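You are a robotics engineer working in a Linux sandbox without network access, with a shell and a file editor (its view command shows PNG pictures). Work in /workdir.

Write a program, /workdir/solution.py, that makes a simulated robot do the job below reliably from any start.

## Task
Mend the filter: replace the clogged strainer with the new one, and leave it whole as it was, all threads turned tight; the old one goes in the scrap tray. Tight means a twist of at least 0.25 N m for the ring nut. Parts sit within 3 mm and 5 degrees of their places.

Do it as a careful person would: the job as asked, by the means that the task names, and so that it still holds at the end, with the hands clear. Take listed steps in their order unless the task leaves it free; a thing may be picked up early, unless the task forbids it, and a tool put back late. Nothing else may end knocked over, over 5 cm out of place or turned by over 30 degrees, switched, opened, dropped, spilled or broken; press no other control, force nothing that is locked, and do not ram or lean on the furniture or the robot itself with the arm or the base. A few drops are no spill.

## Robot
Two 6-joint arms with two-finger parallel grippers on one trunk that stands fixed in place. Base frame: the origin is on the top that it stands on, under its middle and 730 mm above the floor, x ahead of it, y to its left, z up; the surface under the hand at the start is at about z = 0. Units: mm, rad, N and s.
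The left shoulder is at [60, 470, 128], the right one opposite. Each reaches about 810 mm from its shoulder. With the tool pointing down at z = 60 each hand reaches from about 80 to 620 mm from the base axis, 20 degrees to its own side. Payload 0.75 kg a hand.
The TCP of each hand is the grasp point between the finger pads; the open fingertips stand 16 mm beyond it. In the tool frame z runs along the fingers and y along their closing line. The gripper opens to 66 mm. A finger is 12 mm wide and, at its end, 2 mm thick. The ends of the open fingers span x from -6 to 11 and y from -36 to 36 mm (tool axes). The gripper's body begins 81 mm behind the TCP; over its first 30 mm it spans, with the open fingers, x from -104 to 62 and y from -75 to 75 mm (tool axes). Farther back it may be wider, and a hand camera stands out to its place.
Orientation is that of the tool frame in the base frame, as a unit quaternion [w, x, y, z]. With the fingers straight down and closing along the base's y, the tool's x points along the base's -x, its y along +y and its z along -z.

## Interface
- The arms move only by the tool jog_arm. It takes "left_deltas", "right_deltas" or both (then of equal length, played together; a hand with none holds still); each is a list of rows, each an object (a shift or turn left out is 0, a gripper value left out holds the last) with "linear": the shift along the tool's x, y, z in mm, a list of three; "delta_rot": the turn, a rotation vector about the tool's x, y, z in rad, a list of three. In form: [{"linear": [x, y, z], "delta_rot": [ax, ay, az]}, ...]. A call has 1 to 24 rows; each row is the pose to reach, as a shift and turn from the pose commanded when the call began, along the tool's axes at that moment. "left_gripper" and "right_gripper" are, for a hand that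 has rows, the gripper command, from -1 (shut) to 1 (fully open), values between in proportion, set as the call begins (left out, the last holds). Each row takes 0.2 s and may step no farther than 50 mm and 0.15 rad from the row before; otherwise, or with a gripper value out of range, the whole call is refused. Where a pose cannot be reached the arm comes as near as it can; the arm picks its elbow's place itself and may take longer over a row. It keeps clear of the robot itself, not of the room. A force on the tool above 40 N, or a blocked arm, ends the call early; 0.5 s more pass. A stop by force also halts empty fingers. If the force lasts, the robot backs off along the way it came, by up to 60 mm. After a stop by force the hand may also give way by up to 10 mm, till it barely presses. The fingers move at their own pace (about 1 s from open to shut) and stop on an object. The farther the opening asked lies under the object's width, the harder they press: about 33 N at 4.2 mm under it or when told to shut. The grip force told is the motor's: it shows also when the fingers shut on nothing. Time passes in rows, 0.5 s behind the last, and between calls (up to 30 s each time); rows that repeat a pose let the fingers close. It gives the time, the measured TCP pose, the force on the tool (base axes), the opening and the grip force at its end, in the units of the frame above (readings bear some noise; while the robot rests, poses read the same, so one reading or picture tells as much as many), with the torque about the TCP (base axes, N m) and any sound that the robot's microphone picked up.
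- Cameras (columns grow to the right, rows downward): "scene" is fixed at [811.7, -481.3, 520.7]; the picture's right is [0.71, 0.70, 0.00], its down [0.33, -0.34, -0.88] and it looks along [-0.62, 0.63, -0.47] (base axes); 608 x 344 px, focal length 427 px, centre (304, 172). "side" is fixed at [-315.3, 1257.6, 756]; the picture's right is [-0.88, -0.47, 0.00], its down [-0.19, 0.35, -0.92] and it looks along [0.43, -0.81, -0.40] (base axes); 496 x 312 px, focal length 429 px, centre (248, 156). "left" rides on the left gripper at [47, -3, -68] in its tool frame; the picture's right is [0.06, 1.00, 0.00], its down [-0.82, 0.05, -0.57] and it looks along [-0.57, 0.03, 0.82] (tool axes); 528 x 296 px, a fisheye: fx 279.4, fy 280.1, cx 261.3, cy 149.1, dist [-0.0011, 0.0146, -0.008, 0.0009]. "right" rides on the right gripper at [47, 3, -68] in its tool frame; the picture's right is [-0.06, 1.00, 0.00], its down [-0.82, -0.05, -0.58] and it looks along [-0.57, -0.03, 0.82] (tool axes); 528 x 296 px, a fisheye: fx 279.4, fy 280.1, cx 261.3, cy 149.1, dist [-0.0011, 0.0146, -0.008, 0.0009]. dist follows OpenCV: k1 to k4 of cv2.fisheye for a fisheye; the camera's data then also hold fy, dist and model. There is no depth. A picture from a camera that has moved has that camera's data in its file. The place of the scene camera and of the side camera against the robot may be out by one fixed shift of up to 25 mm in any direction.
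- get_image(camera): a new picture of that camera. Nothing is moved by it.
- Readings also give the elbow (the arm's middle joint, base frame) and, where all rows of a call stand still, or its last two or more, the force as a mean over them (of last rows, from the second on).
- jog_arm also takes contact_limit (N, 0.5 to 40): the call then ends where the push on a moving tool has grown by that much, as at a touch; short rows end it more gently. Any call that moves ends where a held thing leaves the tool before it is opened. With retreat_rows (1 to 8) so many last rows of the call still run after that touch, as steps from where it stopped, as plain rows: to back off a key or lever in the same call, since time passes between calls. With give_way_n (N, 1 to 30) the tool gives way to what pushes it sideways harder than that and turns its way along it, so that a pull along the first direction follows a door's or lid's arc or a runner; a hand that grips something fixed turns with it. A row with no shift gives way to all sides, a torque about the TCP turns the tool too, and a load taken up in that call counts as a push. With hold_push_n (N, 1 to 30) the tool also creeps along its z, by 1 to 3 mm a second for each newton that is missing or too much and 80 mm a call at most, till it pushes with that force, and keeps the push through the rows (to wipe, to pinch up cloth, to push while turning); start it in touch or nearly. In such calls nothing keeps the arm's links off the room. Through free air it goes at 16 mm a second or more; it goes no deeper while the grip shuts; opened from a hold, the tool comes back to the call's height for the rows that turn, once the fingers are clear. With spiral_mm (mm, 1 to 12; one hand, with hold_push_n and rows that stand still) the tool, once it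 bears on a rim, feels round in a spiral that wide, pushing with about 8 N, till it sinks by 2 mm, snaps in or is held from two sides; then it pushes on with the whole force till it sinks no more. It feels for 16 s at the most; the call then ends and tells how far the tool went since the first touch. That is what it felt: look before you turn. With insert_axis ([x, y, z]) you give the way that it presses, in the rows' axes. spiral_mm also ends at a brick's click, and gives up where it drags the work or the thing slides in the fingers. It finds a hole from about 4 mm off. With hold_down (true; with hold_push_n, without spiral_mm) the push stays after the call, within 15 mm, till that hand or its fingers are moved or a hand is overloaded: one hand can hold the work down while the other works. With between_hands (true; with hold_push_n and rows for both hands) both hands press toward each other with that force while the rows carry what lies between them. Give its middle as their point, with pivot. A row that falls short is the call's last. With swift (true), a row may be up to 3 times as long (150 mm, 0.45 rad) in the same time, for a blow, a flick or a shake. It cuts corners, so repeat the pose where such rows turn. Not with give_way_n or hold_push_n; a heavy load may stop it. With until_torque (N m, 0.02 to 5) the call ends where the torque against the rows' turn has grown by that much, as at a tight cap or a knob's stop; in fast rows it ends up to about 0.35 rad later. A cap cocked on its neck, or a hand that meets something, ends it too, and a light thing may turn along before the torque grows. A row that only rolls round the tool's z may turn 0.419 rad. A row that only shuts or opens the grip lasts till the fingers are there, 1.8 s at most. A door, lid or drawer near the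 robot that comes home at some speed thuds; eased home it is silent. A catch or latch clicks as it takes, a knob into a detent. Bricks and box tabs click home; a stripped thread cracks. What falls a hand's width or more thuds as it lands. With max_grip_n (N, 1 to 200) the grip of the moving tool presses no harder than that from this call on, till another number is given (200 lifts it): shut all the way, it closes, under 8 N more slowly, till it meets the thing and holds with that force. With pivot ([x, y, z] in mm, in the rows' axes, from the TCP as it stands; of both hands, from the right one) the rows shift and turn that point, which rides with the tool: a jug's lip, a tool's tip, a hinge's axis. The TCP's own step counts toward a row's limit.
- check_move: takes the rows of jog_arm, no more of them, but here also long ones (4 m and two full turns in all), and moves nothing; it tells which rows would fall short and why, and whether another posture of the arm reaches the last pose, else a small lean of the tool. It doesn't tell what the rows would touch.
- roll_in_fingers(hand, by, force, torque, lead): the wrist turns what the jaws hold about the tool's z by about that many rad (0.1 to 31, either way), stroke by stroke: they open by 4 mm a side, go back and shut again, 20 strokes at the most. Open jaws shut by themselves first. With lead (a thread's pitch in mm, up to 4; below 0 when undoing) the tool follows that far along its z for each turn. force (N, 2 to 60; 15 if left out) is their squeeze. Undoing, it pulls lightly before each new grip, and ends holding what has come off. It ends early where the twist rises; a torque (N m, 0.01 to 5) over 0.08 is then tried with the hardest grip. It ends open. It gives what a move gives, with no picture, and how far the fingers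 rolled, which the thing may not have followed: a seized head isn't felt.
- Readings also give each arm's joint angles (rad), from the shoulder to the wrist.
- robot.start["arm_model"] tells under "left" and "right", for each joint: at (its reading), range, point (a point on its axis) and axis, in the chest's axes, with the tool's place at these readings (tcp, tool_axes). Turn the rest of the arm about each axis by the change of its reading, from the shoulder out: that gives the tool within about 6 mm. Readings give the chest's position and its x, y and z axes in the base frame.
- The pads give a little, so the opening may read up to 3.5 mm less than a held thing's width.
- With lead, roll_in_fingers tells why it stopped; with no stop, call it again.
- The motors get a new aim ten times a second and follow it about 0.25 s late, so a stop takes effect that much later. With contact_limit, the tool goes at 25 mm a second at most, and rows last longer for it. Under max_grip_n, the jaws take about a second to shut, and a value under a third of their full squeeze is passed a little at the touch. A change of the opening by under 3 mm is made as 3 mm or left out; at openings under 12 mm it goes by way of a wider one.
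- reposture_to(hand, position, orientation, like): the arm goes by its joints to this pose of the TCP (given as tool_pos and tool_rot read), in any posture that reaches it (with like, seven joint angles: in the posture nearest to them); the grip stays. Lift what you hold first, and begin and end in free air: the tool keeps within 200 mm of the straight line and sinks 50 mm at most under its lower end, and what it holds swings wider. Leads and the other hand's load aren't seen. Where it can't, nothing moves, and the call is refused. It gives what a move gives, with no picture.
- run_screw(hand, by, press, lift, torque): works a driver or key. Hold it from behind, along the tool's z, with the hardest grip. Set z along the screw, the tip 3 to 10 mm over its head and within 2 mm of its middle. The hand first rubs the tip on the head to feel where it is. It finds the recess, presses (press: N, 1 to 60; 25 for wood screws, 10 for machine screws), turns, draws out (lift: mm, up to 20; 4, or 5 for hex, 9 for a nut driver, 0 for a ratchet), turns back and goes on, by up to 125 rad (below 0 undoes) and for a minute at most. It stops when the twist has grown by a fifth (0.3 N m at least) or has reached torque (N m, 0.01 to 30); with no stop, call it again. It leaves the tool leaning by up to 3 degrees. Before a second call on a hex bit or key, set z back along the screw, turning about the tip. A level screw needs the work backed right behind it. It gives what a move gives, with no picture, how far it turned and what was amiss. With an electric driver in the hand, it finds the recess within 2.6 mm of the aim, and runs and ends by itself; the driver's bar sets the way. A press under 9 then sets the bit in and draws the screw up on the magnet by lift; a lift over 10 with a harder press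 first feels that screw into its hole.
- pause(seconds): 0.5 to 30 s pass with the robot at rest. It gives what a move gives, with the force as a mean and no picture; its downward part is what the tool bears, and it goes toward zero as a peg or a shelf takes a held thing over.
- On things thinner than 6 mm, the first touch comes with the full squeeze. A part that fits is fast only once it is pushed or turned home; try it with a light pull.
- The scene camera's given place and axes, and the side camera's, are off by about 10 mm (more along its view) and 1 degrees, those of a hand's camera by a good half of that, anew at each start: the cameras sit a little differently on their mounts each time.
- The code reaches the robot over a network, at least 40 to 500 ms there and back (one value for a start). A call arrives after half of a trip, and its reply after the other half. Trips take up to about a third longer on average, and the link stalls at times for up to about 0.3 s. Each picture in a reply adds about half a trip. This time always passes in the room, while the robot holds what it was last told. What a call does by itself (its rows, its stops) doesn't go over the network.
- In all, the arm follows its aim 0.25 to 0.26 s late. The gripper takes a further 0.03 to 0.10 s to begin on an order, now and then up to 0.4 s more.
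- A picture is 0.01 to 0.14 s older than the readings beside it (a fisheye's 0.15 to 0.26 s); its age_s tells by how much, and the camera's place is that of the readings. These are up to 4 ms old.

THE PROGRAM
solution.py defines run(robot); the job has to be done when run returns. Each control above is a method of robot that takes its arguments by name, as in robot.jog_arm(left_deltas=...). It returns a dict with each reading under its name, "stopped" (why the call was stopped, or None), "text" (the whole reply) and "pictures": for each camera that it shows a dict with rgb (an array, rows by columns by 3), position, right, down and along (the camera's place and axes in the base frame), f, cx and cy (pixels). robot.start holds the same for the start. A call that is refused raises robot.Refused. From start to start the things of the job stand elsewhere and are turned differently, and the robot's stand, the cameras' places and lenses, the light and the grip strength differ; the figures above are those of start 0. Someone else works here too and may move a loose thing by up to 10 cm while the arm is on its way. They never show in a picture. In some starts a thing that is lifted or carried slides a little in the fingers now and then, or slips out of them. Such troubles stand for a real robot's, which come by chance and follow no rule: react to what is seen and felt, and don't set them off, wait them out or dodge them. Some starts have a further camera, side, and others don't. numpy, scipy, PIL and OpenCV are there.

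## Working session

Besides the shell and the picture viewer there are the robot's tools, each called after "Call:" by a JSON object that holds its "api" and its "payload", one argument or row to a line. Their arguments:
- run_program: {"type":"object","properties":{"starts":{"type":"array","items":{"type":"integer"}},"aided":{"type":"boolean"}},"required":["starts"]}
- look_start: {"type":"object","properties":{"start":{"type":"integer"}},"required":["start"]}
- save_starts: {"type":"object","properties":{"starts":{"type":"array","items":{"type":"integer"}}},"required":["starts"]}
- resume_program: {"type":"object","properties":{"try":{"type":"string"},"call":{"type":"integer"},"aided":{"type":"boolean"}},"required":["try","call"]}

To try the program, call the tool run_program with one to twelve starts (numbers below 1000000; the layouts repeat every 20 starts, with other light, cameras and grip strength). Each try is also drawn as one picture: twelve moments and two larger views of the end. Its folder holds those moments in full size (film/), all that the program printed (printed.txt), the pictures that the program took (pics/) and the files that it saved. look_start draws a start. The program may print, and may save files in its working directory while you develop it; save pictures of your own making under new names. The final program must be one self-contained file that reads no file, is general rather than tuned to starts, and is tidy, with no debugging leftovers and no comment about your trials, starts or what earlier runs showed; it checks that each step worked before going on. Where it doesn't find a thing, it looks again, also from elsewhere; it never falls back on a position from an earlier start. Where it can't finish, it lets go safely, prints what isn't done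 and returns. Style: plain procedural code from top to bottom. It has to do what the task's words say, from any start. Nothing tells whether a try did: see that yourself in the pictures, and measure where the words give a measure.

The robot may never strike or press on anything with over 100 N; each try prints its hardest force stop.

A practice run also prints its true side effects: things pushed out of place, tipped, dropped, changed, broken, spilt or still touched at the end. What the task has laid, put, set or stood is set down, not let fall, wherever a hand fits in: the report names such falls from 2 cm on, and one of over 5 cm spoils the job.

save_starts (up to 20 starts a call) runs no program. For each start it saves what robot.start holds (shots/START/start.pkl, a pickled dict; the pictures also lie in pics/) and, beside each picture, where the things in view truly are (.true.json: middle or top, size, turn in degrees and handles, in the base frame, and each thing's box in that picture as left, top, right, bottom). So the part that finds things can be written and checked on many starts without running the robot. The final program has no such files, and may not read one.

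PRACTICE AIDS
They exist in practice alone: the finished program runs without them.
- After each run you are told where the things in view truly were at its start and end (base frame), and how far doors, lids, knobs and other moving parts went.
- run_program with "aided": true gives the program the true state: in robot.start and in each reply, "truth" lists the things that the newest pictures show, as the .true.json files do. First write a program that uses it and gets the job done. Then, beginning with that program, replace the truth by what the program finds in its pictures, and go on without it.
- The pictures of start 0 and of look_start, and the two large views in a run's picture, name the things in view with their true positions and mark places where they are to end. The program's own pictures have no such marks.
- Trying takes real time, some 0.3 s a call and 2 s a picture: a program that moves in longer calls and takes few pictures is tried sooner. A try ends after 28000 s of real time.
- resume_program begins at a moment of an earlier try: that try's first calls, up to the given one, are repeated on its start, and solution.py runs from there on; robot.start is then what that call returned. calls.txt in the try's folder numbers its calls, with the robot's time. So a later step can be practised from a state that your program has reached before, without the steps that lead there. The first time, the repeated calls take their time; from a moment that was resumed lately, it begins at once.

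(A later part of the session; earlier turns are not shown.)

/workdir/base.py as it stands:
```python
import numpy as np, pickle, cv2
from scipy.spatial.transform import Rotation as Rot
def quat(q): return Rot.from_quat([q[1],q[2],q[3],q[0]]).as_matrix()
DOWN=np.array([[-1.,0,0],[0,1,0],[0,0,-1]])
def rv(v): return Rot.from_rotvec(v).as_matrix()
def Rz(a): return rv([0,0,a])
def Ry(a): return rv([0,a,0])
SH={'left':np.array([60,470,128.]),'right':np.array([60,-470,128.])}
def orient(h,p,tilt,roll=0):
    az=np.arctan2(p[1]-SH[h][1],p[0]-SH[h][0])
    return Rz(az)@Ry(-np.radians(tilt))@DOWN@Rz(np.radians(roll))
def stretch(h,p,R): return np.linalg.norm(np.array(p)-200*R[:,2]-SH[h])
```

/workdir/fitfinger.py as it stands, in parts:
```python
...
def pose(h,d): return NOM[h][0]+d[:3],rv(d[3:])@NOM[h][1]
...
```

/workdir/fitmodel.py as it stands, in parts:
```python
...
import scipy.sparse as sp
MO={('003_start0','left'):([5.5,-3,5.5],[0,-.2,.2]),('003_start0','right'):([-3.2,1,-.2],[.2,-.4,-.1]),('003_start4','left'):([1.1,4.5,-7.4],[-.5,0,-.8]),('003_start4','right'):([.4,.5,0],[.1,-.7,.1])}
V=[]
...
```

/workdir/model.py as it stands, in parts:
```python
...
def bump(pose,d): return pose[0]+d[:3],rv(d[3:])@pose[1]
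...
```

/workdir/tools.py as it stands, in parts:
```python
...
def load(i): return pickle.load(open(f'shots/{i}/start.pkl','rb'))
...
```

View /workdir/v/a.png

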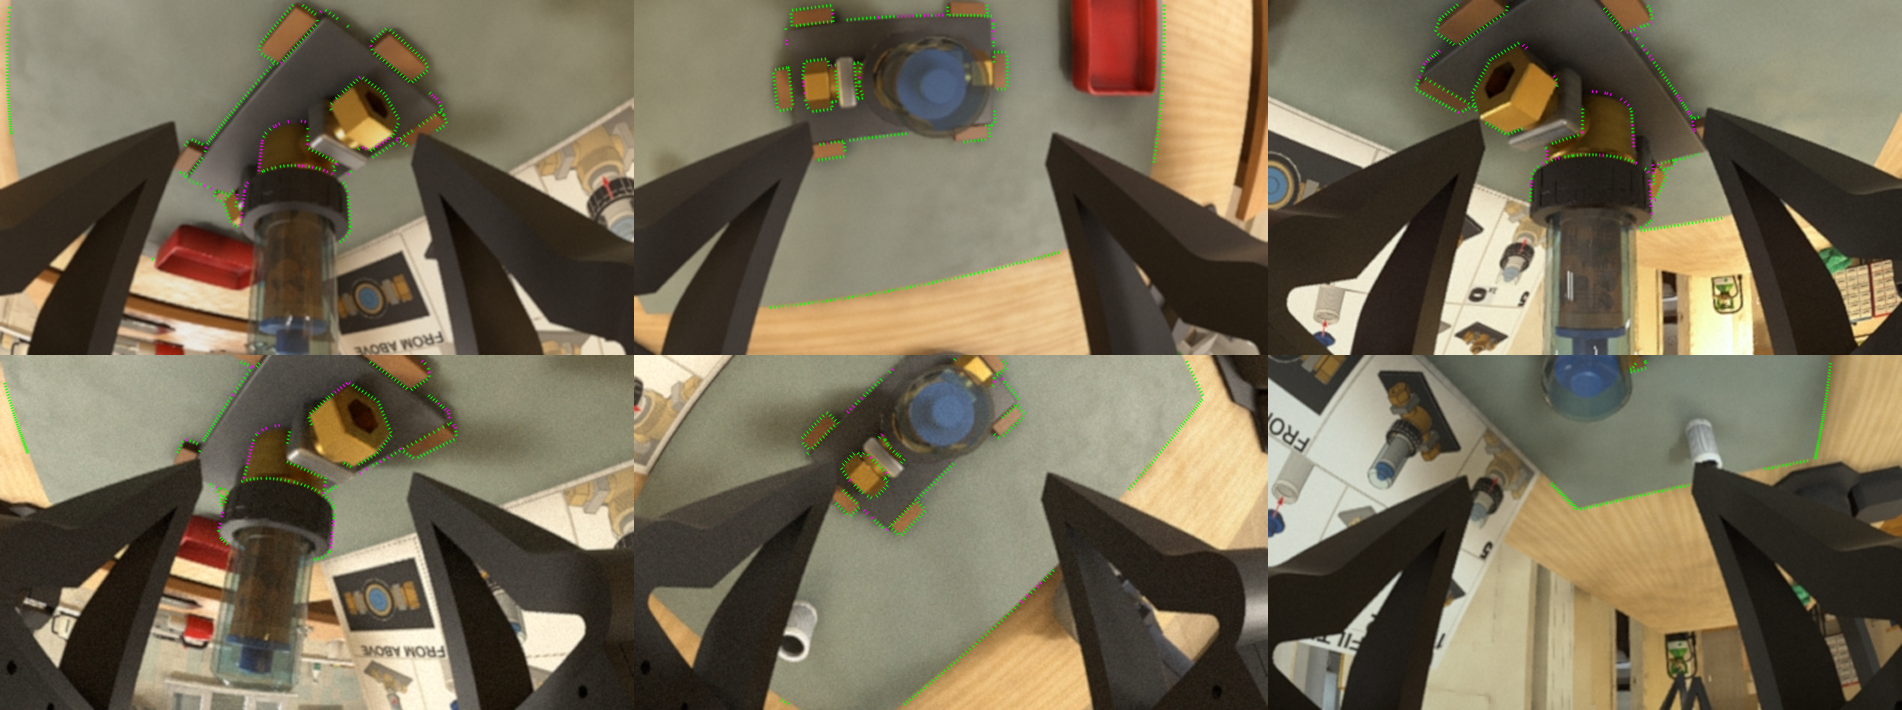

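```bash
cd /workdir; cat > t3.py <<'EOF'
from tools import *
from base import *
from model import *
V,m=pickle.load(open('fit.pkl','rb'))
np.set_printoptions(suppress=True,linewidth=200,precision=1,floatmode='fixed')
for k,l in enumerate(V):
    if k>=60: break
    h=l['hand']; R=l['pose'][1]@l['mount'][1].T; p=l['pose'][0]+l['F']-R@l['mount'][0]
    pt,Rt=l['tool']; az=np.arctan2(*(pt-SH[h])[1::-1]); A=Rz(az)
    C=np.linalg.inv(l['fit']['A']+np.eye(6)*1e-6)*.3**2
    print(k%20,h[0],'q',np.degrees(l['read'][h+'_joint angles'])[[0,1,3,4,5,6]].round().astype(int),'dp',A.T@(p-pt),'dr',A.T@np.degrees(Rot.from_matrix(R@Rt.T).as_rotvec()),'lag',A.T@(pt-l['cmd'][0]),'sd %.1f'%np.sqrt(np.trace(C[:3,:3])))
EOF
python3 t3.py
```

```text
0 l q [ 55  14  65   0 101   0] dp [ 1.6 -0.6  0.4] dr [ 2.5 -1.0  2.6] lag [-1.6  0.1  0.4] sd 0.3
1 l q [55 20 61  0 90  0] dp [ 2.0 -1.1  1.0] dr [ 2.0 -0.9  2.5] lag [-3.0 -0.0  1.6] sd 0.4
2 l q [55 20 69  0 71  0] dp [ 1.8 -2.8  1.8] dr [ 1.6 -0.8  2.0] lag [-0.8  0.1  5.9] sd 0.4
3 l q [55 24 63  0 93  0] dp [ 1.9 -0.9  0.6] dr [ 2.5 -0.9  2.3] lag [-1.5  0.3  2.0] sd 0.2
4 l q [ 55   9 103   0  49   0] dp [ 1.4 -3.2  0.6] dr [ 1.4 -0.9  0.9] lag [-0.2  1.0 -5.2] sd 0.2
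5 l q [ 55   8 114   0  23   0] dp [ 1.3 -7.1  0.7] dr [ 0.9 -0.7  0.3] lag [-0.8  0.7 -3.5] sd 0.2
6 l q [55  5 94  0 61  0] dp [ 0.9 -2.1  0.9] dr [ 1.6 -1.1  1.5] lag [-2.2  0.8 -7.2] sd 0.3
7 l q [ 55  17  75   0  67 -45] dp [ 2.4 -1.6  1.7] dr [ 1.3 -0.6  1.8] lag [-2.4  0.0  1.1] sd 0.4
8 l q [ 55  17  74   0  67 -90] dp [ 2.7 -1.8  1.2] dr [ 1.2 -0.5  1.8] lag [-1.7  0.2  1.4] sd 0.3
9 l q [  55   17   74    0   67 -130] dp [ 3.2 -2.0  0.6] dr [ 1.3 -0.3  1.8] lag [-0.8  0.7  1.5] sd 0.3
10 l q [  55   17   74    0   67 -165] dp [ 3.1 -2.4  1.1] dr [ 1.5 -0.3  1.9] lag [-0.7 -0.5  1.2] sd 0.2
11 l q [  55   17   82    0   47 -165] dp [ 2.8 -4.6  1.3] dr [ 0.9 -0.4  1.2] lag [-0.2 -0.4 -8.9] sd 0.3
12 l q [ 55  13  78   0  61 -90] dp [ 2.3 -2.1  1.1] dr [ 0.9 -0.6  1.7] lag [  0.0  -1.2 -11.5] sd 0.3
13 l q [55 13 78  0 61  0] dp [ 1.3 -3.5  2.7] dr [ 1.2 -0.8  1.8] lag [ 0.2 -1.0 -9.6] sd 1.0
14 l q [55 17 75  0 67 45] dp [ 2.5 -2.8  0.2] dr [ 1.6 -1.2  2.3] lag [-1.9 -0.8  1.4] sd 0.5
15 l q [55 17 74  0 67 90] dp [ 2.3 -3.4  0.9] dr [ 1.8 -0.9  2.0] lag [-1.3 -1.5  1.4] sd 0.5
16 l q [ 55  17  74   0  67 130] dp [ 2.4 -3.1  1.1] dr [ 1.8 -0.8  1.9] lag [-1.2 -1.1  1.4] sd 0.3
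17 l q [ 55  17  74   0  67 165] dp [ 3.0 -2.5  1.0] dr [ 1.7 -0.4  1.9] lag [-1.0 -0.8  1.5] sd 0.3
18 l q [55 13 77  0 61 90] dp [ 2.6 -2.5  1.0] dr [ 1.1 -0.8  1.9] lag [ 1.3 -0.3 -7.4] sd 1.0
19 l q [55 13 74  0 74  0] dp [ 1.7 -1.8  1.8] dr [ 1.6 -0.9  2.1] lag [-0.4  0.4 -4.3] sd 0.4
0 r q [ 57  23  52   0 105   0] dp [ 1.3 -1.4 -2.0] dr [-2.6  0.8 -0.5] lag [-2.6  0.6  1.4] sd 0.3
1 r q [58 29 47  0 95  0] dp [ 1.6 -1.1 -2.5] dr [-2.5  0.9 -0.5] lag [-3.4  1.2  2.2] sd 0.4
2 r q [57 29 56  0 75  0] dp [ 1.7 -1.9 -3.5] dr [-2.3  0.9 -0.1] lag [-0.2  1.6 -0.9] sd 0.4
3 r q [57 33 48  0 98  0] dp [ 1.3 -1.8 -2.1] dr [-2.6  0.9 -0.3] lag [-2.1  0.9  1.6] sd 0.2
4 r q [58 15 94  0 52  0] dp [-0.3 -1.6 -3.4] dr [-2.4  0.8  0.8] lag [-0.0  1.2 -6.3] sd 0.1
5 r q [ 57  14 106   0  25   0] dp [-0.2  0.2 -4.4] dr [-2.1  0.8  1.3] lag [-0.8  1.1 -6.2] sd 0.2
6 r q [57 11 86  0 63  0] dp [ 0.2 -1.2 -3.2] dr [-2.6  0.8  0.2] lag [-2.8 -0.6 -7.4] sd 0.3
7 r q [57 24 63  0 71 45] dp [ 1.2 -0.6 -3.2] dr [-2.7  0.8 -0.4] lag [-2.3 -0.6  0.6] sd 0.5
8 r q [57 24 63  0 70 90] dp [ 1.8 -0.6 -3.7] dr [-2.8  1.0 -0.1] lag [-1.6 -0.1  0.9] sd 0.5
9 r q [ 57  24  63   0  71 130] dp [ 2.4 -1.7 -3.3] dr [-2.5  1.2 -0.1] lag [-2.1 -0.4  0.7] sd 0.3
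10 r q [ 57  24  63   0  71 165] dp [ 2.2 -2.4 -3.7] dr [-2.4  1.3 -0.0] lag [-1.5 -0.3  0.7] sd 0.3
11 r q [ 57  23  72   0  51 165] dp [ 1.6 -1.4 -5.1] dr [-2.1  1.1  0.3] lag [ 0.5  0.7 -8.9] sd 0.4
12 r q [57 20 68  0 64 90] dp [ 1.8  0.4 -5.4] dr [-2.7  0.9 -0.3] lag [  0.3  -1.1 -11.5] sd 0.9
13 r q [57 20 67  0 64  0] dp [ 1.1 -0.2 -4.5] dr [-2.2  0.8 -0.1] lag [ 0.6 -0.2 -9.6] sd 0.7
14 r q [ 57  24  63   0  71 -45] dp [ 1.3 -2.0 -3.3] dr [-2.2  1.0  0.0] lag [-2.1 -0.9  2.0] sd 0.4
15 r q [ 57  24  63   0  71 -89] dp [ 1.5 -1.9 -3.5] dr [-2.2  1.1  0.0] lag [-1.9 -1.3  1.3] sd 0.3
16 r q [  57   24   63    0   71 -129] dp [ 1.5 -2.0 -3.9] dr [-2.2  1.2 -0.0] lag [-1.3 -1.4  1.4] sd 0.3
17 r q [  57   24   63    0   71 -165] dp [ 2.0 -2.7 -3.9] dr [-2.2  1.3 -0.1] lag [-1.4 -1.1  1.6] sd 0.2
18 r q [ 57  20  67   0  64 -90] dp [ 1.7 -1.3 -4.3] dr [-2.1  1.1  0.1] lag [ 1.0 -1.8 -8.7] sd 0.3
19 r q [58 20 64  0 77  0] dp [ 1.7 -1.1 -3.1] dr [-2.5  0.9 -0.2] lag [-1.9  0.7 -3.0] sd 0.4
0 l q [64  3 80  0 97  0] dp [-7.5  0.4  4.4] dr [-4.6  0.3  2.1] lag [-3.0  0.6  0.6] sd 0.4
1 l q [64  9 77  0 85  0] dp [-6.4  1.2  5.4] dr [-4.8  0.5  2.3] lag [-2.5  1.4  0.9] sd 0.5
2 l q [64 10 84  0 66  0] dp [-5.8  3.6  4.1] dr [-5.2  0.3  2.7] lag [0.4 0.7 3.4] sd 0.6
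3 l q [65 14 79  0 87  0] dp [-6.2  1.0  5.2] dr [-4.7  0.4  2.8] lag [-0.4 -0.1  0.2] sd 0.3
4 l q [ 65   0 114   0  47   0] dp [-5.3  3.1  3.1] dr [-4.8  0.3  4.1] lag [ 0.1 -0.3 -2.5] sd 0.2
5 l q [ 65   0 125   0  21   1] dp [-4.2  8.5  2.0] dr [-4.8  0.3  4.5] lag [ 0.2  0.3 -0.5] sd 0.2
6 l q [ 65  -4 106   0  59   0] dp [-6.2  1.4  4.1] dr [-5.0  0.3  3.4] lag [-2.2 -0.7 -7.3] sd 0.3
7 l q [ 65   6  89   0  63 -45] dp [-4.7  4.3  3.1] dr [-5.5  0.6  2.8] lag [-3.1 -0.0 -0.5] sd 0.6
8 l q [ 65   7  89   0  63 -90] dp [-4.9  3.9  4.0] dr [-5.2  0.7  2.8] lag [-2.5  0.1  0.1] sd 0.4
9 l q [  65    7   89    0   63 -130] dp [-4.7  4.0  3.1] dr [-5.3  0.8  2.9] lag [-1.5  0.4  0.2] sd 0.4
10 l q [  65    7   89    0   63 -164] dp [-4.6  3.7  3.3] dr [-5.1  0.7  2.9] lag [-1.6  0.2  0.5] sd 0.4
11 l q [  65    7   96    0   43 -165] dp [-4.7  6.4  3.0] dr [-5.1  0.5  3.3] lag [ 0.3  0.5 -5.5] sd 0.3
12 l q [ 65   3  91   0  57 -91] dp [-5.1  5.4  4.1] dr [-5.4  0.7  2.6] lag [ -0.6   0.1 -10.7] sd 0.5
13 l q [65  3 91  0 58  0] dp [-6.5  3.7  5.1] dr [-5.2  0.4  2.7] lag [-0.5  0.5 -7.6] sd 0.9
14 l q [65  6 89  0 62 45] dp [-6.1  2.9  3.5] dr [-5.0  0.1  2.7] lag [-1.9  0.2 -0.1] sd 0.5
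15 l q [65  7 89  0 63 90] dp [-5.9  2.6  3.8] dr [-4.8  0.2  2.9] lag [-1.4 -0.5  0.6] sd 0.5
16 l q [ 65   7  89   0  63 130] dp [-5.5  2.2  3.6] dr [-4.7  0.3  2.9] lag [-1.0 -0.1  0.4] sd 0.5
17 l q [ 65   7  89   0  63 165] dp [-4.4  2.9  3.8] dr [-4.9  0.7  3.0] lag [-1.1  0.8  0.3] sd 0.4
18 l q [65  3 90 -1 58 91] dp [-6.0  3.7  3.7] dr [-5.1  0.1  2.6] lag [ 1.2 -0.2 -6.4] sd 0.9
19 l q [65  3 88  0 70  0] dp [-6.4  1.8  4.9] dr [-5.0  0.4  2.6] lag [-0.5 -0.4 -5.0] sd 0.5
```

```bash
cd /workdir; cat >> base.py <<'EOF'
UP,FORE,HAND=305.94,300.,199.7
def fk(h,q):
    A=Rz(q[0]); E=A@Ry(q[2]); R=E@Rz(q[3])@Ry(q[4])@Rz(q[5])
    return SH[h]+A@Ry(q[1])[:,2]*UP+E[:,2]*FORE+R[:,2]*HAND,R
def ik(h,p,R):
    w=p-HAND*R[:,2]-SH[h]; az=np.arctan2(w[1],w[0]); d=min(np.linalg.norm(w),UP+FORE-1e-3); a=np.arctan2(np.hypot(w[0],w[1]),w[2])
    q1=a-np.arccos((UP**2+d*d-FORE**2)/(2*UP*d)); q2=a+np.arccos((FORE**2+d*d-UP**2)/(2*FORE*d))
    return np.r_[az,q1,q2,Rot.from_matrix((Rz(az)@Ry(q2)).T@R).as_euler('ZYZ')]
EOF
cat > t4.py <<'EOF'
from tools import *
from base import *
from model import *
from scipy.optimize import least_squares
V,m=pickle.load(open('fit.pkl','rb'))
np.set_printoptions(suppress=True,linewidth=200,precision=2,floatmode='fixed')
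for g in range(4):
    U=V[20*g:20*g+20]; h=U[0]['hand']
    for l in U:
        l['q']=ik(h,*l['tool']); C=np.linalg.inv(l['fit']['A']+np.eye(6)*1e-6)*.5**2+np.diag([.1]*3+[.0005]*3)**2; l['W']=np.linalg.inv(np.linalg.cholesky(C))
        q=l['q']; l['tau']=np.array([0,(np.sin(q[1])*.306*2.5+np.sin(q[2])*.3*1.5+np.sin(q[2]+q[4])*.1),(np.sin(q[2])*.3*1.5+np.sin(q[2]+q[4])*.1),0,np.sin(q[2]+q[4])*.1,0])
        l['lag']=(q-ik(h,*l['cmd'])+np.pi)%(2*np.pi)-np.pi
    for mode in('off','off+mount','+flex','+lag'):
        def pred(x,l):
            dq=x[:6]+(x[12:18]*l['tau'] if mode[0]=='+' else 0)+(x[18:24]*np.tanh(l['lag']/.002) if mode=='+lag' else 0)
            p,R=fk(h,l['q']+dq); mo=bump(l['mount'],x[6:12]*(mode!='off'))
            return p+R@mo[0]-l['F'],R@mo[1]
        def err(x,l):
            p,R=pred(x,l); return np.r_[p-l['pose'][0],Rot.from_matrix(R@l['pose'][1].T).as_rotvec()]
        r=least_squares(lambda x:np.r_[np.concatenate([l['W']@err(x,l) for l in U]),x/np.r_[[.05]*6,[1]*3,[.01]*3,[.05]*12]],np.zeros(24))
        E=np.array([err(r.x,l) for l in U if l['fit']['good']<.98])*[1,1,1,57.3,57.3,57.3]
        print(g,mode,'cost %.0f'%r.cost,'rms',np.sqrt((E**2).mean(0)),'dq',np.degrees(r.x[:6]),'mo',r.x[6:9],np.degrees(r.x[9:12]),*((np.degrees(r.x[12:18]),np.degrees(r.x[18:])) if mode=='+lag' else ()))
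EOF
python3 t4.py
```

```text
0 off cost 493 rms [0.96 0.66 0.61 0.22 0.23 0.15] dq [-1.22  0.01 -0.02  2.71 -0.63 -3.37] mo [0.00 0.00 0.00] [0.00 0.00 0.00]
0 off+mount cost 178 rms [0.64 0.33 0.73 0.14 0.13 0.14] dq [-1.24  0.12  0.04  2.78 -0.63 -3.28] mo [ 0.95  0.05 -0.21] [ 0.16 -0.26 -0.13]
0 +flex cost 166 rms [0.61 0.28 0.70 0.13 0.14 0.13] dq [-1.24 -0.52  0.20  2.77 -0.53 -3.28] mo [0.84 0.01 0.60] [ 0.15 -0.26 -0.12]
0 +lag cost 150 rms [0.59 0.29 0.71 0.13 0.14 0.13] dq [-1.25 -0.55  0.16  2.76 -0.54 -3.27] mo [0.88 0.10 0.39] [ 0.15 -0.26 -0.14] [-0.00  0.78 -0.48 -0.00  0.91 -0.00] [-0.04  0.01  0.01  0.02  0.01 -0.01]
1 off cost 831 rms [1.15 1.45 0.70 0.23 0.25 0.16] dq [ 0.64  0.83  0.09 -2.47  0.79  0.55] mo [0.00 0.00 0.00] [0.00 0.00 0.00]
1 off+mount cost 487 rms [1.03 0.78 0.72 0.12 0.18 0.12] dq [ 0.60  1.35  0.39 -2.45  0.66  0.59] mo [ 0.88  0.22 -3.40] [-0.01 -0.20 -0.04]
1 +flex cost 467 rms [1.03 0.70 0.82 0.11 0.19 0.12] dq [ 0.60  0.68  0.68 -2.45  0.76  0.59] mo [ 0.80  0.24 -2.98] [-0.00 -0.22 -0.04]
1 +lag cost 405 rms [0.97 0.63 0.71 0.11 0.19 0.13] dq [ 0.63  0.57  0.57 -2.56  0.71  0.61] mo [ 0.86  0.33 -3.46] [-0.01 -0.20 -0.06] [ 0.00  0.92 -0.47  0.00 -0.45  0.00] [-0.07  0.05  0.03 -0.10  0.02  0.01]
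2 off cost 887 rms [1.81 0.92 0.92 0.20 0.36 0.19] dq [ 2.07 -0.96 -0.57 -4.61  1.02 -0.54] mo [0.00 0.00 0.00] [0.00 0.00 0.00]
2 off+mount cost 638 rms [1.60 0.61 1.02 0.17 0.34 0.15] dq [ 2.01 -0.91 -0.60 -4.51  1.06 -0.36] mo [0.88 0.78 0.17] [ 0.23 -0.15 -0.24]
2 +flex cost 623 rms [1.56 0.67 0.99 0.16 0.34 0.15] dq [ 2.01 -1.24 -0.56 -4.51  1.13 -0.37] mo [ 0.84  0.74 -0.08] [ 0.22 -0.17 -0.22]
2 +lag cost 609 rms [1.56 0.66 0.99 0.16 0.34 0.15] dq [ 2.02 -1.18 -0.51 -4.47  1.15 -0.36] mo [0.79 0.73 0.11] [ 0.22 -0.17 -0.22] [ 0.00  0.42 -0.17 -0.00 -1.74  0.00] [ 0.01 -0.02 -0.02 -0.06 -0.02  0.03]
3 off cost 488 rms [1.06 0.69 0.56 0.16 0.20 0.09] dq [ 0.72  0.26 -0.13 -1.72  0.19 -0.76] mo [0.00 0.00 0.00] [0.00 0.00 0.00]
3 off+mount cost 107 rms [0.70 0.24 0.52 0.07 0.14 0.06] dq [ 0.72  0.47 -0.04 -1.77  0.19 -0.61] mo [ 0.76  0.41 -0.88] [-0.10 -0.20 -0.12]
3 +flex cost 91 rms [0.66 0.26 0.56 0.07 0.14 0.06] dq [ 0.73 -0.22  0.15 -1.77  0.30 -0.61] mo [0.63 0.42 0.03] [-0.09 -0.20 -0.12]
3 +lag cost 86 rms [0.66 0.26 0.54 0.07 0.14 0.06] dq [ 0.73 -0.19  0.17 -1.58  0.29 -0.63] mo [ 0.62  0.42 -0.10] [-0.09 -0.20 -0.12] [ 0.00  0.78 -0.73 -0.00  1.34  0.00] [ 0.01  0.01  0.02  0.20 -0.00  0.04]
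```

```bash
cd /workdir; cat > t4.py <<'EOF'
from tools import *
from base import *
from model import *
from scipy.optimize import least_squares
V,m=pickle.load(open('fit.pkl','rb'))
np.set_printoptions(suppress=True,linewidth=200,precision=2,floatmode='fixed')
for g in range(4):
    U=V[20*g:20*g+20]; h=U[0]['hand']
    for l in U:
        l['q']=ik(h,*l['tool']); C=np.linalg.inv(l['fit']['A']+np.eye(6)*1e-6)*.5**2+np.diag([.1]*3+[.0005]*3)**2; l['W']=np.linalg.inv(np.linalg.cholesky(C))
        q=l['q']; l['tau']=np.array([0,(np.sin(q[1])*.306*2.5+np.sin(q[2])*.3*1.5+np.sin(q[2]+q[4])*.1),(np.sin(q[2])*.3*1.5+np.sin(q[2]+q[4])*.1),0,np.sin(q[2]+q[4])*.1,0])
        l['lag']=(q-ik(h,*l['cmd'])+np.pi)%(2*np.pi)-np.pi
    for mode in(0,1,2,3):
        def pred(x,l):
            dq=x[:6]+(mode>1)*x[18:24]*l['tau']+(mode>2)*x[24:30]*np.tanh(l['lag']/.002)
            p,R=fk(h,l['q']+dq); mo=bump(l['mount'],x[6:12]); B=rv(x[15:18]*(mode>0))
            return B@(p+R@mo[0]-l['F'])+x[12:15],B@R@mo[1]
        def err(x,l):
            p,R=pred(x,l); return np.r_[p-l['pose'][0],Rot.from_matrix(R@l['pose'][1].T).as_rotvec()]
        r=least_squares(lambda x:np.r_[np.concatenate([l['W']@err(x,l) for l in U]),x/np.r_[[.05]*6,[1]*3,[.01]*3,[10]*3,[.02]*3,[.05]*12]],np.zeros(30))
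        E=np.array([err(r.x,l) for l in U if l['fit']['good']<.98])*[1,1,1,57.3,57.3,57.3]
        print(g,mode,'cost %.0f'%r.cost,'rms',np.sqrt((E**2).mean(0)),'dq',np.degrees(r.x[:6]),'mo',r.x[6:9],np.degrees(r.x[9:12]),'B',r.x[12:15],np.degrees(r.x[15:18]),*((np.degrees(r.x[18:24]),np.degrees(r.x[24:])) if mode==3 else ()))
EOF
python3 t4.py
```

```text
0 0 cost 106 rms [0.55 0.31 0.69 0.12 0.11 0.11] dq [-0.80 -0.28  0.19  2.66 -0.79 -2.81] mo [0.86 0.20 0.66] [ 0.15 -0.26 -0.15] B [-2.17 -3.40  0.72] [0.00 0.00 0.00]
0 1 cost 106 rms [0.55 0.31 0.69 0.12 0.11 0.11] dq [-0.95 -0.51 -0.05  2.66 -0.79 -2.81] mo [0.86 0.20 0.67] [ 0.15 -0.26 -0.15] B [-1.34 -2.17 -1.52] [0.19 0.13 0.14]
0 2 cost 100 rms [0.53 0.28 0.67 0.12 0.11 0.11] dq [-0.95 -0.92  0.04  2.66 -0.62 -2.81] mo [0.81 0.19 0.66] [ 0.14 -0.26 -0.15] B [-1.39 -2.12 -1.87] [0.15 0.10 0.14]
0 3 cost 97 rms [0.53 0.28 0.67 0.12 0.11 0.11] dq [-0.96 -1.00  0.08  2.64 -0.61 -2.84] mo [0.83 0.21 0.71] [ 0.15 -0.26 -0.16] B [-0.84 -2.42 -1.48] [0.12 0.03 0.11] [ 0.00  0.68 -0.46  0.00  0.79  0.00] [-0.02  0.00 -0.00 -0.02  0.01 -0.01]
1 0 cost 307 rms [1.15 0.53 0.53 0.08 0.21 0.11] dq [ 0.42 -0.08  0.70 -2.40  0.39  0.40] mo [0.53 0.15 0.06] [-0.00 -0.19 -0.03] B [1.51 5.54 0.82] [0.00 0.00 0.00]
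1 1 cost 104 rms [0.70 0.30 0.57 0.06 0.14 0.11] dq [ 0.43 -0.07  0.71 -1.99  0.40  0.72] mo [0.53 0.36 0.37] [-0.01 -0.19 -0.07] B [3.91 3.94 1.36] [-0.29 -0.54  0.23]
1 2 cost 102 rms [0.68 0.30 0.55 0.06 0.14 0.11] dq [ 0.43 -0.21  0.51 -1.99  0.46  0.72] mo [0.55 0.38 0.09] [-0.00 -0.19 -0.07] B [4.14 4.29 1.28] [-0.25 -0.56  0.23]
1 3 cost 95 rms [0.69 0.30 0.52 0.06 0.14 0.11] dq [ 0.43 -0.31  0.51 -2.01  0.45  0.68] mo [ 0.58  0.38 -0.20] [-0.00 -0.18 -0.07] B [3.92 4.20 1.08] [-0.25 -0.54  0.21] [-0.00  0.31  0.44 -0.00 -0.90  0.00] [-0.02  0.03  0.00 -0.01  0.01  0.03]
2 0 cost 236 rms [1.01 0.46 0.75 0.09 0.20 0.07] dq [ 0.98 -0.41 -0.78 -4.30  1.17 -1.53] mo [ 0.98  0.23 -0.04] [ 0.21 -0.17 -0.13] B [ 6.10  5.93 -0.83] [0.00 0.00 0.00]
2 1 cost 77 rms [0.60 0.39 0.73 0.09 0.13 0.06] dq [ 1.34 -0.30 -0.51 -3.93  1.05 -1.17] mo [0.81 0.46 0.61] [ 0.21 -0.15 -0.18] B [1.19 3.13 1.57] [-0.36  0.49 -0.06]
2 2 cost 68 rms [0.58 0.38 0.70 0.09 0.12 0.06] dq [ 1.35 -0.55 -0.55 -3.94  1.27 -1.17] mo [ 0.81  0.45 -0.45] [ 0.21 -0.17 -0.18] B [1.33 2.71 0.89] [-0.46  0.43 -0.05]
2 3 cost 67 rms [0.58 0.37 0.69 0.09 0.12 0.07] dq [ 1.35 -0.45 -0.55 -3.94  1.29 -1.17] mo [ 0.81  0.45 -0.46] [ 0.21 -0.17 -0.18] B [1.17 3.05 0.78] [-0.45  0.43 -0.05] [ 0.00  0.48 -0.03  0.00 -2.33 -0.00] [-0.01 -0.01  0.01 -0.01  0.00 -0.00]
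3 0 cost 88 rms [0.67 0.23 0.52 0.07 0.14 0.06] dq [ 0.66 -0.19  0.04 -1.76  0.12 -0.68] mo [ 0.64  0.36 -0.18] [-0.10 -0.19 -0.11] B [ 0.66  3.03 -0.29] [0.00 0.00 0.00]
3 1 cost 87 rms [0.67 0.23 0.53 0.07 0.13 0.06] dq [ 0.64 -0.21  0.02 -1.73  0.12 -0.66] mo [ 0.64  0.37 -0.16] [-0.10 -0.19 -0.11] B [ 0.68  3.01 -0.45] [-0.03 -0.03  0.03]
3 2 cost 77 rms [0.63 0.24 0.51 0.07 0.13 0.06] dq [ 0.65 -0.70 -0.00 -1.74  0.34 -0.66] mo [ 0.60  0.39 -0.35] [-0.10 -0.20 -0.12] B [ 0.62  2.91 -0.93] [ 0.04 -0.05  0.03]
3 3 cost 75 rms [0.63 0.24 0.52 0.07 0.13 0.06] dq [ 0.65 -0.73 -0.02 -1.50  0.34 -0.69] mo [ 0.58  0.39 -0.24] [-0.09 -0.19 -0.12] B [ 0.68  3.08 -0.93] [ 0.04 -0.04  0.03] [ 0.00  0.77 -0.21  0.00  0.06 -0.00] [ 0.01 -0.00 -0.00  0.24  0.00  0.04]
```

```bash
cd /workdir
cat base.py > solution.py; cat >> solution.py <<'EOF'
LOG=[]
def run(robot):
    s=robot.start
    cmd={h:[np.array(s[h+'_tool_pos']),quat(s[h+'_tool_rot'])] for h in('left','right')}
    def log(tag,h,r): LOG.append((tag,h,{k:v for k,v in r.items() if k not in('truth','pictures')},list(cmd[h])))
    def move(h,p,R,step=25,tag='move',still=0,**kw):
        p=np.array(p,float)
        p0,R0=cmd[h]
        d=R0.T@(p-p0); w=Rot.from_matrix(R0.T@R).as_rotvec()
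        n=int(max(1,np.ceil(np.linalg.norm(d)/step),np.ceil(np.linalg.norm(w)/0.14)))
        rows=[{'linear':list(d*min(k,n)/n),'delta_rot':list(w*min(k,n)/n)} for k in range(1,n+1+still)]
        r=robot.jog_arm(**{h+'_deltas':rows},**kw)
        cmd[h]=[p,R]; log(tag,h,r)
        return r
    def wait(h,ts):
        for t in ts: log('pause',h,robot.pause(seconds=t))
    h='left'; p=np.array([330,150,150.]); R=orient(h,p,20)
    r=robot.reposture_to(hand=h,position=list(p),orientation=list(np.roll(Rot.from_matrix(R).as_quat(),1))); cmd[h]=[p,R]; log('repost',h,r); print(r['text'][:200])
    wait(h,[.5,.5,1,1,2,2,4,4])
    u=p-SH[h]; u[2]=0; u/=np.linalg.norm(u); v=np.array([-u[1],u[0],0]); z=np.array([0,0,1.])
    for name,d in(('up',30*z),('down',-30*z),('out',20*u),('in',-20*u),('side',20*v)):
        p=p+d; move(h,p,R,tag=name); wait(h,[.5,1,2,4,8])
    for name,d in(('u+',u),('u-',-u),('v+',v),('z-',-2*z),('z+',2*z)):
        for k in range(5): p=p+d; move(h,p,R,tag=name)
    print(robot.check_move(left_deltas=[{'linear':[0,0,1]}]))
    p=np.array([430,190,50.]); move(h,p+[0,0,80],R); R=orient(h,p,0); move(h,p,R); wait(h,[4])
    r=move(h,p-[0,0,40],R,step=4,tag='touch',contact_limit=5); print(r['text']); wait(h,[.5,1,2])
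    cmd[h]=[np.array(r[h+'_tool_pos']),R]
    move(h,cmd[h][0]+[0,0,20],R,tag='up'); wait(h,[8,8])
    r=move(h,*cmd[h],tag='hold',still=12,hold_push_n=6); print(r['text'][:300]); wait(h,[.5,1,2])
    cmd[h]=[np.array(r[h+'_tool_pos']),R]
    move(h,cmd[h][0]+[0,0,20],R,tag='up'); wait(h,[8,8])
    pickle.dump(LOG,open('log.pkl','wb'))
EOF
```

```text
(no output)
```

Call:
{"api": "run_program", "payload": {
  "starts": [1],
  "aided": true
}}

```text
start 1: the program ran to its end; ended at 196 s after 82 calls; force stops 0; side effects: none; picture: runs/004_start1/film.png
truly, at the start (base frame, mm): strainer middle [368.0, -5.0, 40.0], turned -143.0 degrees; swirl cap middle [275.0, -30.0, 132.0], turned -90.0 degrees; filter bowl middle [275.0, -30.0, 109.0], turned -90.0 degrees; ring nut middle [275.0, -30.0, 67.0], turned -90.0 degrees; clogged strainer middle [275.0, -30.0, 101.0], turned -90.0 degrees; scrap tray top [315.0, -245.0, 16.0], turned -90.0 degrees; scrap tray middle [315.0, -245.0, 26.0], turned -90.0 degrees; filter head middle [275.0, -30.0, 49.0], turned -90.0 degrees; leaflet middle [537.0, -30.0, 133.0], turned -90.0 degrees; water filter job board middle [255.0, -30.0, 10.0], turned -90.0 degrees
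truly, at the end (base frame, mm): strainer middle [368.0, -5.0, 40.0], turned -143.0 degrees; swirl cap middle [275.0, -30.0, 132.0], turned -90.0 degrees; filter bowl middle [275.0, -30.0, 109.0], turned -90.0 degrees; ring nut middle [275.0, -30.0, 67.0], turned -90.0 degrees; clogged strainer middle [275.0, -30.0, 101.0], turned -90.0 degrees; scrap tray top [315.0, -245.0, 16.0], turned -90.0 degrees; scrap tray middle [315.0, -245.0, 26.0], turned -90.0 degrees; leaflet middle [543.0, -31.0, 133.0], turned -91.0 degrees; filter head middle [275.0, -30.0, 49.0], turned -90.0 degrees; water filter job board middle [255.0, -30.0, 10.0], turned -90.0 degrees
': 0, 'foot_top_z': [12.0, 67.0]}, {'name': 'swirl cap', 'centre': [275.0, -30.0, 132.0], 'size': [32.0, 32.0, 24.0], 'yaw': -90.0, 'tilt': 0, 'foot_top_z': [120.0, 144.0]}, {'name': 'filter bowl', 'centre': [275.0, -30.0, 109.0], 'size': [50.0, 50.0, 84.0], 'yaw': -90.0, 'tilt': 0, 'foot_top_z': [67.0, 151.0]}, {'name': 'ring nut', 'centre': [275.0, -30.0, 67.0], 'size': [58.0, 58.0, 21.0], 'yaw': -90.0, 'tilt': 0, 'foot_top_z': [57.0, 78.0]}, {'name': 'clogged strainer', 'centre': [275.0, -30.0, 101.0], 'size': [30.0, 30.0, 55.0], 'yaw': -90.0, 'tilt': 0, 'foot_top_z': [73.0, 128.0]}, {'name': 'scrap tray', 'top': [315.0, -245.0, 16.0], 'size': [92.0, 112.0], 'yaw': -90.0}, {'name': 'filter head', 'centre': [275.0, -30.0, 49.0], 'size': [160.0, 90.0, 73.0], 'yaw': -90.0, 'tilt': 0, 'foot_top_z': [12.0, 85.0]}, {'name': 'scrap tray', 'centre': [315.0, -245.0, 26.0], 'size': [100.0, 120.0, 28.0], 'yaw': -90.0, 'tilt': 0, 'foot_top_z': [12.0, 40.0]}, {'name': 'water filter job board', 'centre': [255.0, -30.0, 10.0], 'size': [620.0, 360.0, 19.0], 'yaw': -90.0, 'tilt': 0, 'foot_top_z': [0.0, 19.0]}, {'name': 'leaflet',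 'centre': [537.0, -30.0, 133.0], 'size': [420.0, 193.0, 265.0], 'yaw': -90.0, 'tilt': 0, 'foot_top_z': [0.0, 265.0]}], 'pictures': {}}
clock: 146.7
left_tool_pos: [426.0, 192.0, 38.8]
left_tool_rot: [-0.011, 0.321, 0.947, 0.003]
left_wrist_force: [-4.6, 2.4, -3.2]
left_moment: [-0.13, -0.21, -0.04]
left_width: 66.1
left_grip_force: 0.0
left_joint angles: [0.649, 0.485, 0.0, 1.524, 0.002, 1.157, -0.007]
left_elbow: [213.0, 353.9, 365.9]
right_tool_pos: [338.3, -243.9, 266.6]
right_tool_rot: [-0.007, -0.002, 1.0, -0.003]
right_wrist_force: [0.1, 0.3, -0.6]
right_moment: [-0.02, -0.05, -0.01]
right_width: 66.1
right_grip_force: 0.1
right_joint angles: [0.679, 0.016, 0.0, 1.422, 0.005, 1.717, 0.675]
right_elbow: [109.7, -430.1, 427.0]
left joints allow a turn about the tool's z of: [2.967, -2.967]
chest position: [0.1, -0.1, 128.2]
chest axes: [[1.0, 0.0, 0.0], [0.0, 1.0, 0.0], [0.0, 0.0, 1.0]]
stopped in row 4 (left hand): the force on the tool changed by as much as was asked; the commanded pose now lies on the row's line, as far along as the tool got
clock: 173.1
left_tool_pos: [429.3, 190.0, 34.1]
left_tool_rot: [-0.002, 0.322, 0.947, 0.002]
left_wrist_force: [-0.2, -1.0, 7.2]
left_mean force: [2.27, -1.73, 3.9]
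left_moment: [-0.1, -0.3, 0.01]
left_width: 66.1
left_grip_force: 0.1
left_joint angles: [0.649, 0.492, 0.0, 1.529, -0.002, 1.126, -0.
```

```bash
cd /workdir; head -c 700 runs/004_start1/printed.txt; echo; cat > t5.py <<'EOF'
from tools import *
from base import *
np.set_printoptions(suppress=True,linewidth=200,precision=1,floatmode='fixed')
L=pickle.load(open('runs/004_start1/log.pkl','rb'))
for tag,h,r,c in L:
    p=np.array(r[h+'_tool_pos']); A=Rz(np.arctan2(*(p-SH[h])[1::-1])); j=r[h+'_joint angles']
    qc=ik(h,*c); jc=np.array([-qc[0],qc[1]-.1974,qc[2]-qc[1]+.1974,qc[4]])
    print(tag,r['clock'],A.T@(p-c[0]),((np.array(j)[[0,1,3,5]]-jc)*1000).round().astype(int),(A.T@r[h+'_wrist_force']).round().astype(int))
EOF
python3 t5.py
```

```text
clock: 1.9
left_tool_pos: [328.6, 149.6, 139.0]
left_tool_rot: [0.143, 0.414, 0.896, -0.067]
left_wrist_force: [6.1, -8.3, 1.7]
left_moment: [0.18, 0.21, 0.04]
left_width: 66.1
left_grip_force: 0.1
le
{'stopped': None, 'text': 'every row is in reach', 'every row is in reach': '', 'truth': [{'name': 'strainer', 'centre': [368.0, -5.0, 40.0], 'size': [30.0, 30.0, 55.0], 'yaw': -143.0, 'tilt': 0, 'foot_top_z': [12.0, 67.0]}, {'name': 'swirl cap', 'centre': [275.0, -30.0, 132.0], 'size': [32.0, 32.0, 24.0], 'yaw': -90.0, 'tilt': 0, 'foot_top_z': [120.0, 144.0]}, {'name': 'filter bowl', 'centre': [275.0, -30.0, 109.0], 'size': [50.0, 50.0, 84.0], 'yaw': -90.0, 'tilt': 0, 'foot_top_z': [67.0, 151.
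repost 1.9 [ -0.6  -1.3 -11.0] [ 4 28 -5 11] [10 -1  2]
pause 3.0 [ -0.7  -1.3 -11.1] [ 4 28 -3 10] [11  0  1]
pause 4.1 [ -0.8  -1.3 -11.0] [ 4 28 -3 10] [10 -1  1]
pause 5.7 [ -1.0  -1.1 -11.0] [ 4 26 -3 10] [10  0  1]
pause 7.2 [ -1.1  -1.2 -11.0] [ 4 26 -1 10] [ 9 -1  0]
pause 9.8 [ -1.1  -1.0 -10.7] [ 3 24 -1  8] [ 8 -1  0]
pause 12.4 [ -1.3  -0.9 -10.6] [ 3 24 -1  8] [7 0 0]
pause 17.0 [ -1.5  -0.8 -10.3] [ 3 23  1  8] [6 0 0]
pause 21.6 [-1.5 -0.8 -9.9] [ 3 23  1  8] [ 4  0 -1]
up 22.6 [ -2.1  -0.9 -15.6] [ 3 27 11  1] [ 0  0 -5]
pause 23.7 [ -2.1  -0.8 -14.9] [ 3 27  9  2] [ 2  0 -5]
pause 25.3 [ -2.1  -1.0 -14.4] [ 3 27  9  2] [ 2  1 -5]
pause 27.8 [ -1.8  -0.9 -13.5] [ 3 25  7  4] [ 3 -1 -5]
pause 32.4 [ -1.4  -0.8 -12.3] [ 3 23  5  4] [ 2  0 -2]
pause 41.0 [ -1.4  -0.5 -10.6] [ 3 21  4  6] [ 3 -1 -2]
down 42.0 [-1.4 -0.6 -1.5] [ 3  5 -3 11] [2 0 5]
pause 43.1 [-1.5 -0.6 -1.8] [ 3  5 -3 10] [0 0 5]
pause 44.6 [-1.7 -0.3 -2.1] [ 3  5 -1 10] [0 0 4]
pause 47.2 [-1.8 -0.3 -2.8] [ 1  5 -1 10] [-1 -1  3]
pause 51.8 [-2.0 -0.2 -3.6] [1 7 1 8] [0 0 2]
pause 60.4 [-2.2  0.2 -4.5] [1 7 2 8] [-1  0  1]
out 61.2 [-5.0 -0.0 -6.5] [ 1  3 14  2] [-10  -1  -3]
pause 62.3 [-3.9 -0.2 -6.5] [ 1  6 10  2] [-10   0  -3]
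pause 63.8 [-3.7 -0.2 -6.3] [ 1  6 10  4] [-8  0 -2]
pause 66.4 [-3.4 -0.2 -6.1] [1 6 9 4] [-7 -1 -2]
pause 71.0 [-3.2 -0.1 -6.0] [1 8 7 4] [-5 -1 -1]
pause 79.6 [-2.8  0.0 -5.9] [ 1 10  5  6] [-2  0 -1]
in 80.4 [ -0.6   0.2 -11.0] [ 1 28 -3  8] [10  0  1]
pause 81.4 [ -1.0   0.2 -11.0] [ 1 26 -1  8] [10  0  0]
pause 83.0 [ -1.2   0.3 -11.0] [ 1 26  1  8] [11  1  0]
pause 85.6 [ -1.7   0.4 -11.0] [ 1 24  1  6] [ 9 -1  1]
pause 90.2 [ -1.9   0.3 -10.8] [ 1 23  2  6] [7 0 0]
pause 98.8 [ -2.1   0.2 -10.1] [ 1 21  4  6] [6 0 0]
side 99.5 [ -2.8  -0.0 -10.1] [ 2 20  6  5] [ 4 -1 -1]
pause 100.8 [ -2.7  -0.2 -10.0] [ 2 20  6  5] [ 3  0 -1]
pause 102.4 [-2.7 -0.2 -9.9] [ 2 18  6  5] [ 3 -1 -2]
pause 104.9 [-2.6 -0.2 -9.7] [ 2 18  6  5] [ 2 -1 -2]
pause 109.5 [-2.1 -0.2 -9.4] [ 2 18  6  5] [ 3  0 -1]
pause 118.1 [-2.0 -0.1 -9.0] [ 2 16  4  3] [2 0 0]
u+ 118.9 [-3.0 -0.1 -8.9] [ 2 13  8  2] [-2  0 -1]
u+ 119.7 [-4.0  0.1 -8.6] [ 2  9 12  4] [-5 -1 -3]
u+ 120.5 [-4.4  0.1 -7.8] [ 2  6 14  3] [-7  0 -4]
u+ 121.2 [-4.6 -0.0 -6.6] [ 1  3 14  2] [-9  1 -3]
u+ 122.0 [-4.6  0.3 -6.7] [ 1  4 13  2] [-9 -1 -2]
u- 122.8 [-3.2  0.2 -6.7] [1 9 9 2] [-8 -1 -3]
u- 123.6 [-2.1  0.2 -6.7] [ 2 12  3  3] [ 0 -1 -1]
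u- 124.4 [-1.2  0.1 -6.7] [ 2 15  2  4] [4 0 1]
u- 125.2 [-0.5 -0.1 -7.4] [ 2 19 -2  4] [8 0 2]
u- 125.9 [ 0.2 -0.2 -7.7] [ 2 22 -4  5] [8 1 2]
v+ 126.7 [-0.1 -1.2 -7.9] [ 5 22 -3  5] [ 7 -1  1]
v+ 127.5 [-0.3 -1.2 -8.1] [ 5 21 -3  5] [ 6 -1  2]
v+ 128.3 [-0.4 -0.9 -8.1] [ 4 21 -2  5] [ 7 -1  2]
v+ 129.1 [-0.7 -0.7 -8.1] [ 4 21 -2  5] [7 0 1]
v+ 129.9 [-0.7 -1.0 -8.1] [ 4 19 -2  5] [ 7 -1  1]
z- 130.7 [-1.2 -0.8 -7.0] [ 4 17 -2  8] [ 6 -1  2]
z- 131.4 [-0.5 -0.7 -5.3] [ 4 15 -4  8] [4 0 4]
z- 132.2 [-0.8 -0.7 -4.7] [ 4 13 -4  8] [4 1 3]
z- 133.0 [-1.3 -0.7 -4.4] [ 2 11 -2 10] [4 0 4]
z- 133.8 [-0.9 -0.7 -2.7] [ 2  8 -5 11] [1 0 6]
z+ 134.6 [-1.3 -0.3 -5.0] [ 2 11 -1  5] [ 3 -1  3]
z+ 135.3 [-1.8 -0.6 -7.5] [ 2 13  4  1] [-4  0 -2]
z+ 136.1 [-2.7 -0.7 -9.5] [ 2 15  8  1] [-1  0 -3]
z+ 136.9 [ -3.4  -0.7 -11.1] [ 2 17 12  1] [-4  1 -5]
z+ 137.8 [ -3.4  -0.5 -11.9] [ 2 19 11  2] [-4  1 -5]
move 139.3 [-5.3 -0.9 -7.8] [ 4  6 13  5] [-10   0  -2]
move 140.8 [-4.0  0.3 -4.4] [-2  2 13 -5] [-13   0   2]
pause 145.3 [-3.6  0.0 -4.4] [ 0  2 12 -3] [-9 -1  2]
touch 146.7 [-4.4 -0.8 28.8] [  1 -42 -34 100] [-5 -1 -3]
pause 147.8 [-4.7 -0.6 29.0] [  1 -42 -34 102] [-3  0 -3]
pause 149.4 [-4.5 -0.5 29.2] [  0 -42 -36 102] [-1 -2 -3]
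pause 151.9 [-4.3 -0.8 29.8] [  0 -42 -36 104] [-1 -1 -2]
up 152.7 [-1.9  0.2 -6.2] [ -2  29 -25  38] [ 1  1 -7]
pause 161.3 [-0.7  1.0 -2.3] [ -2  26 -33  45] [-2  0 -6]
pause 169.9 [ 0.2  0.5 -0.3] [ -2  22 -37  46] [ 0  1 -3]
hold 173.1 [  3.8   0.4 -24.7] [ -1  50   7 -51] [ 0 -1  7]
pause 174.2 [  3.7   0.3 -24.9] [ -1  50   7 -51] [ 1 -1  7]
pause 175.7 [  3.4   0.3 -25.4] [ -1  50   7 -51] [1 1 6]
pause 178.3 [  3.1   0.1 -25.8] [  1  52   9 -51] [ 1 -1  5]
up 179.1 [ -5.9  -0.3 -18.0] [ 2 34  9 -1] [-1 -1 -6]
pause 187.7 [ -4.3  -0.4 -14.8] [ 2 30  4  1] [ 1  0 -4]
pause 196.2 [ -3.7  -0.2 -13.1] [ 2 27  2  3] [ 2  0 -2]
```

```bash
cd /workdir; cat >> base.py <<'EOF'
def jac(h,q):
    p,R=fk(h,q); J=[]
    for e in np.eye(6):
        e=e.copy()
        if e[1]: e[2]=1
        p2,R2=fk(h,q+e*1e-5); J.append(np.r_[(p2-p)/1000,Rot.from_matrix(R2@R.T).as_rotvec()]/1e-5)
    return np.array(J).T
EOF
cat > t6.py <<'EOF'
from tools import *
from base import *
np.set_printoptions(suppress=True,linewidth=200,precision=2,floatmode='fixed')
import matplotlib; matplotlib.use('Agg'); import matplotlib.pyplot as plt
fig,ax=plt.subplots(2,3,figsize=(15,8)); ax=ax.ravel()
for run in('003_start0','003_start4'):
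    L=pickle.load(open(f'runs/{run}/log.pkl','rb'))['log']
    for h in('left','right'):
        X=[];Y=[]
        for l in L:
            if l['hand']!=h: continue
            r=l['read']; q=ik(h,np.array(r[h+'_tool_pos']),quat(r[h+'_tool_rot'])); c=ik(h,*l['cmd']); d=(c-q+np.pi)%(2*np.pi)-np.pi; d[2]-=d[1]
            X.append(d*1000); Y.append(-jac(h,q).T@np.r_[r[h+'_wrist_force'],r[h+'_moment']])
        X,Y=np.array(X),np.array(Y)
        print(run,h,'kp',np.array([np.polyfit(X[:,i],Y[:,i],1)[0]*1000 for i in range(6)]),'range',X.min(0),X.max(0))
        for i in range(6): ax[i].plot(X[:,i],Y[:,i],'.')
plt.tight_layout(); plt.savefig('v/a.png',dpi=80)
EOF
python3 t6.py
```

```text
Traceback (most recent call last):
  File "/workdir/t6.py", line 4, in <module>
    import matplotlib; matplotlib.use('Agg'); import matplotlib.pyplot as plt
    ^^^^^^^^^^^^^^^^^
ModuleNotFoundError: No module named 'matplotlib'
```

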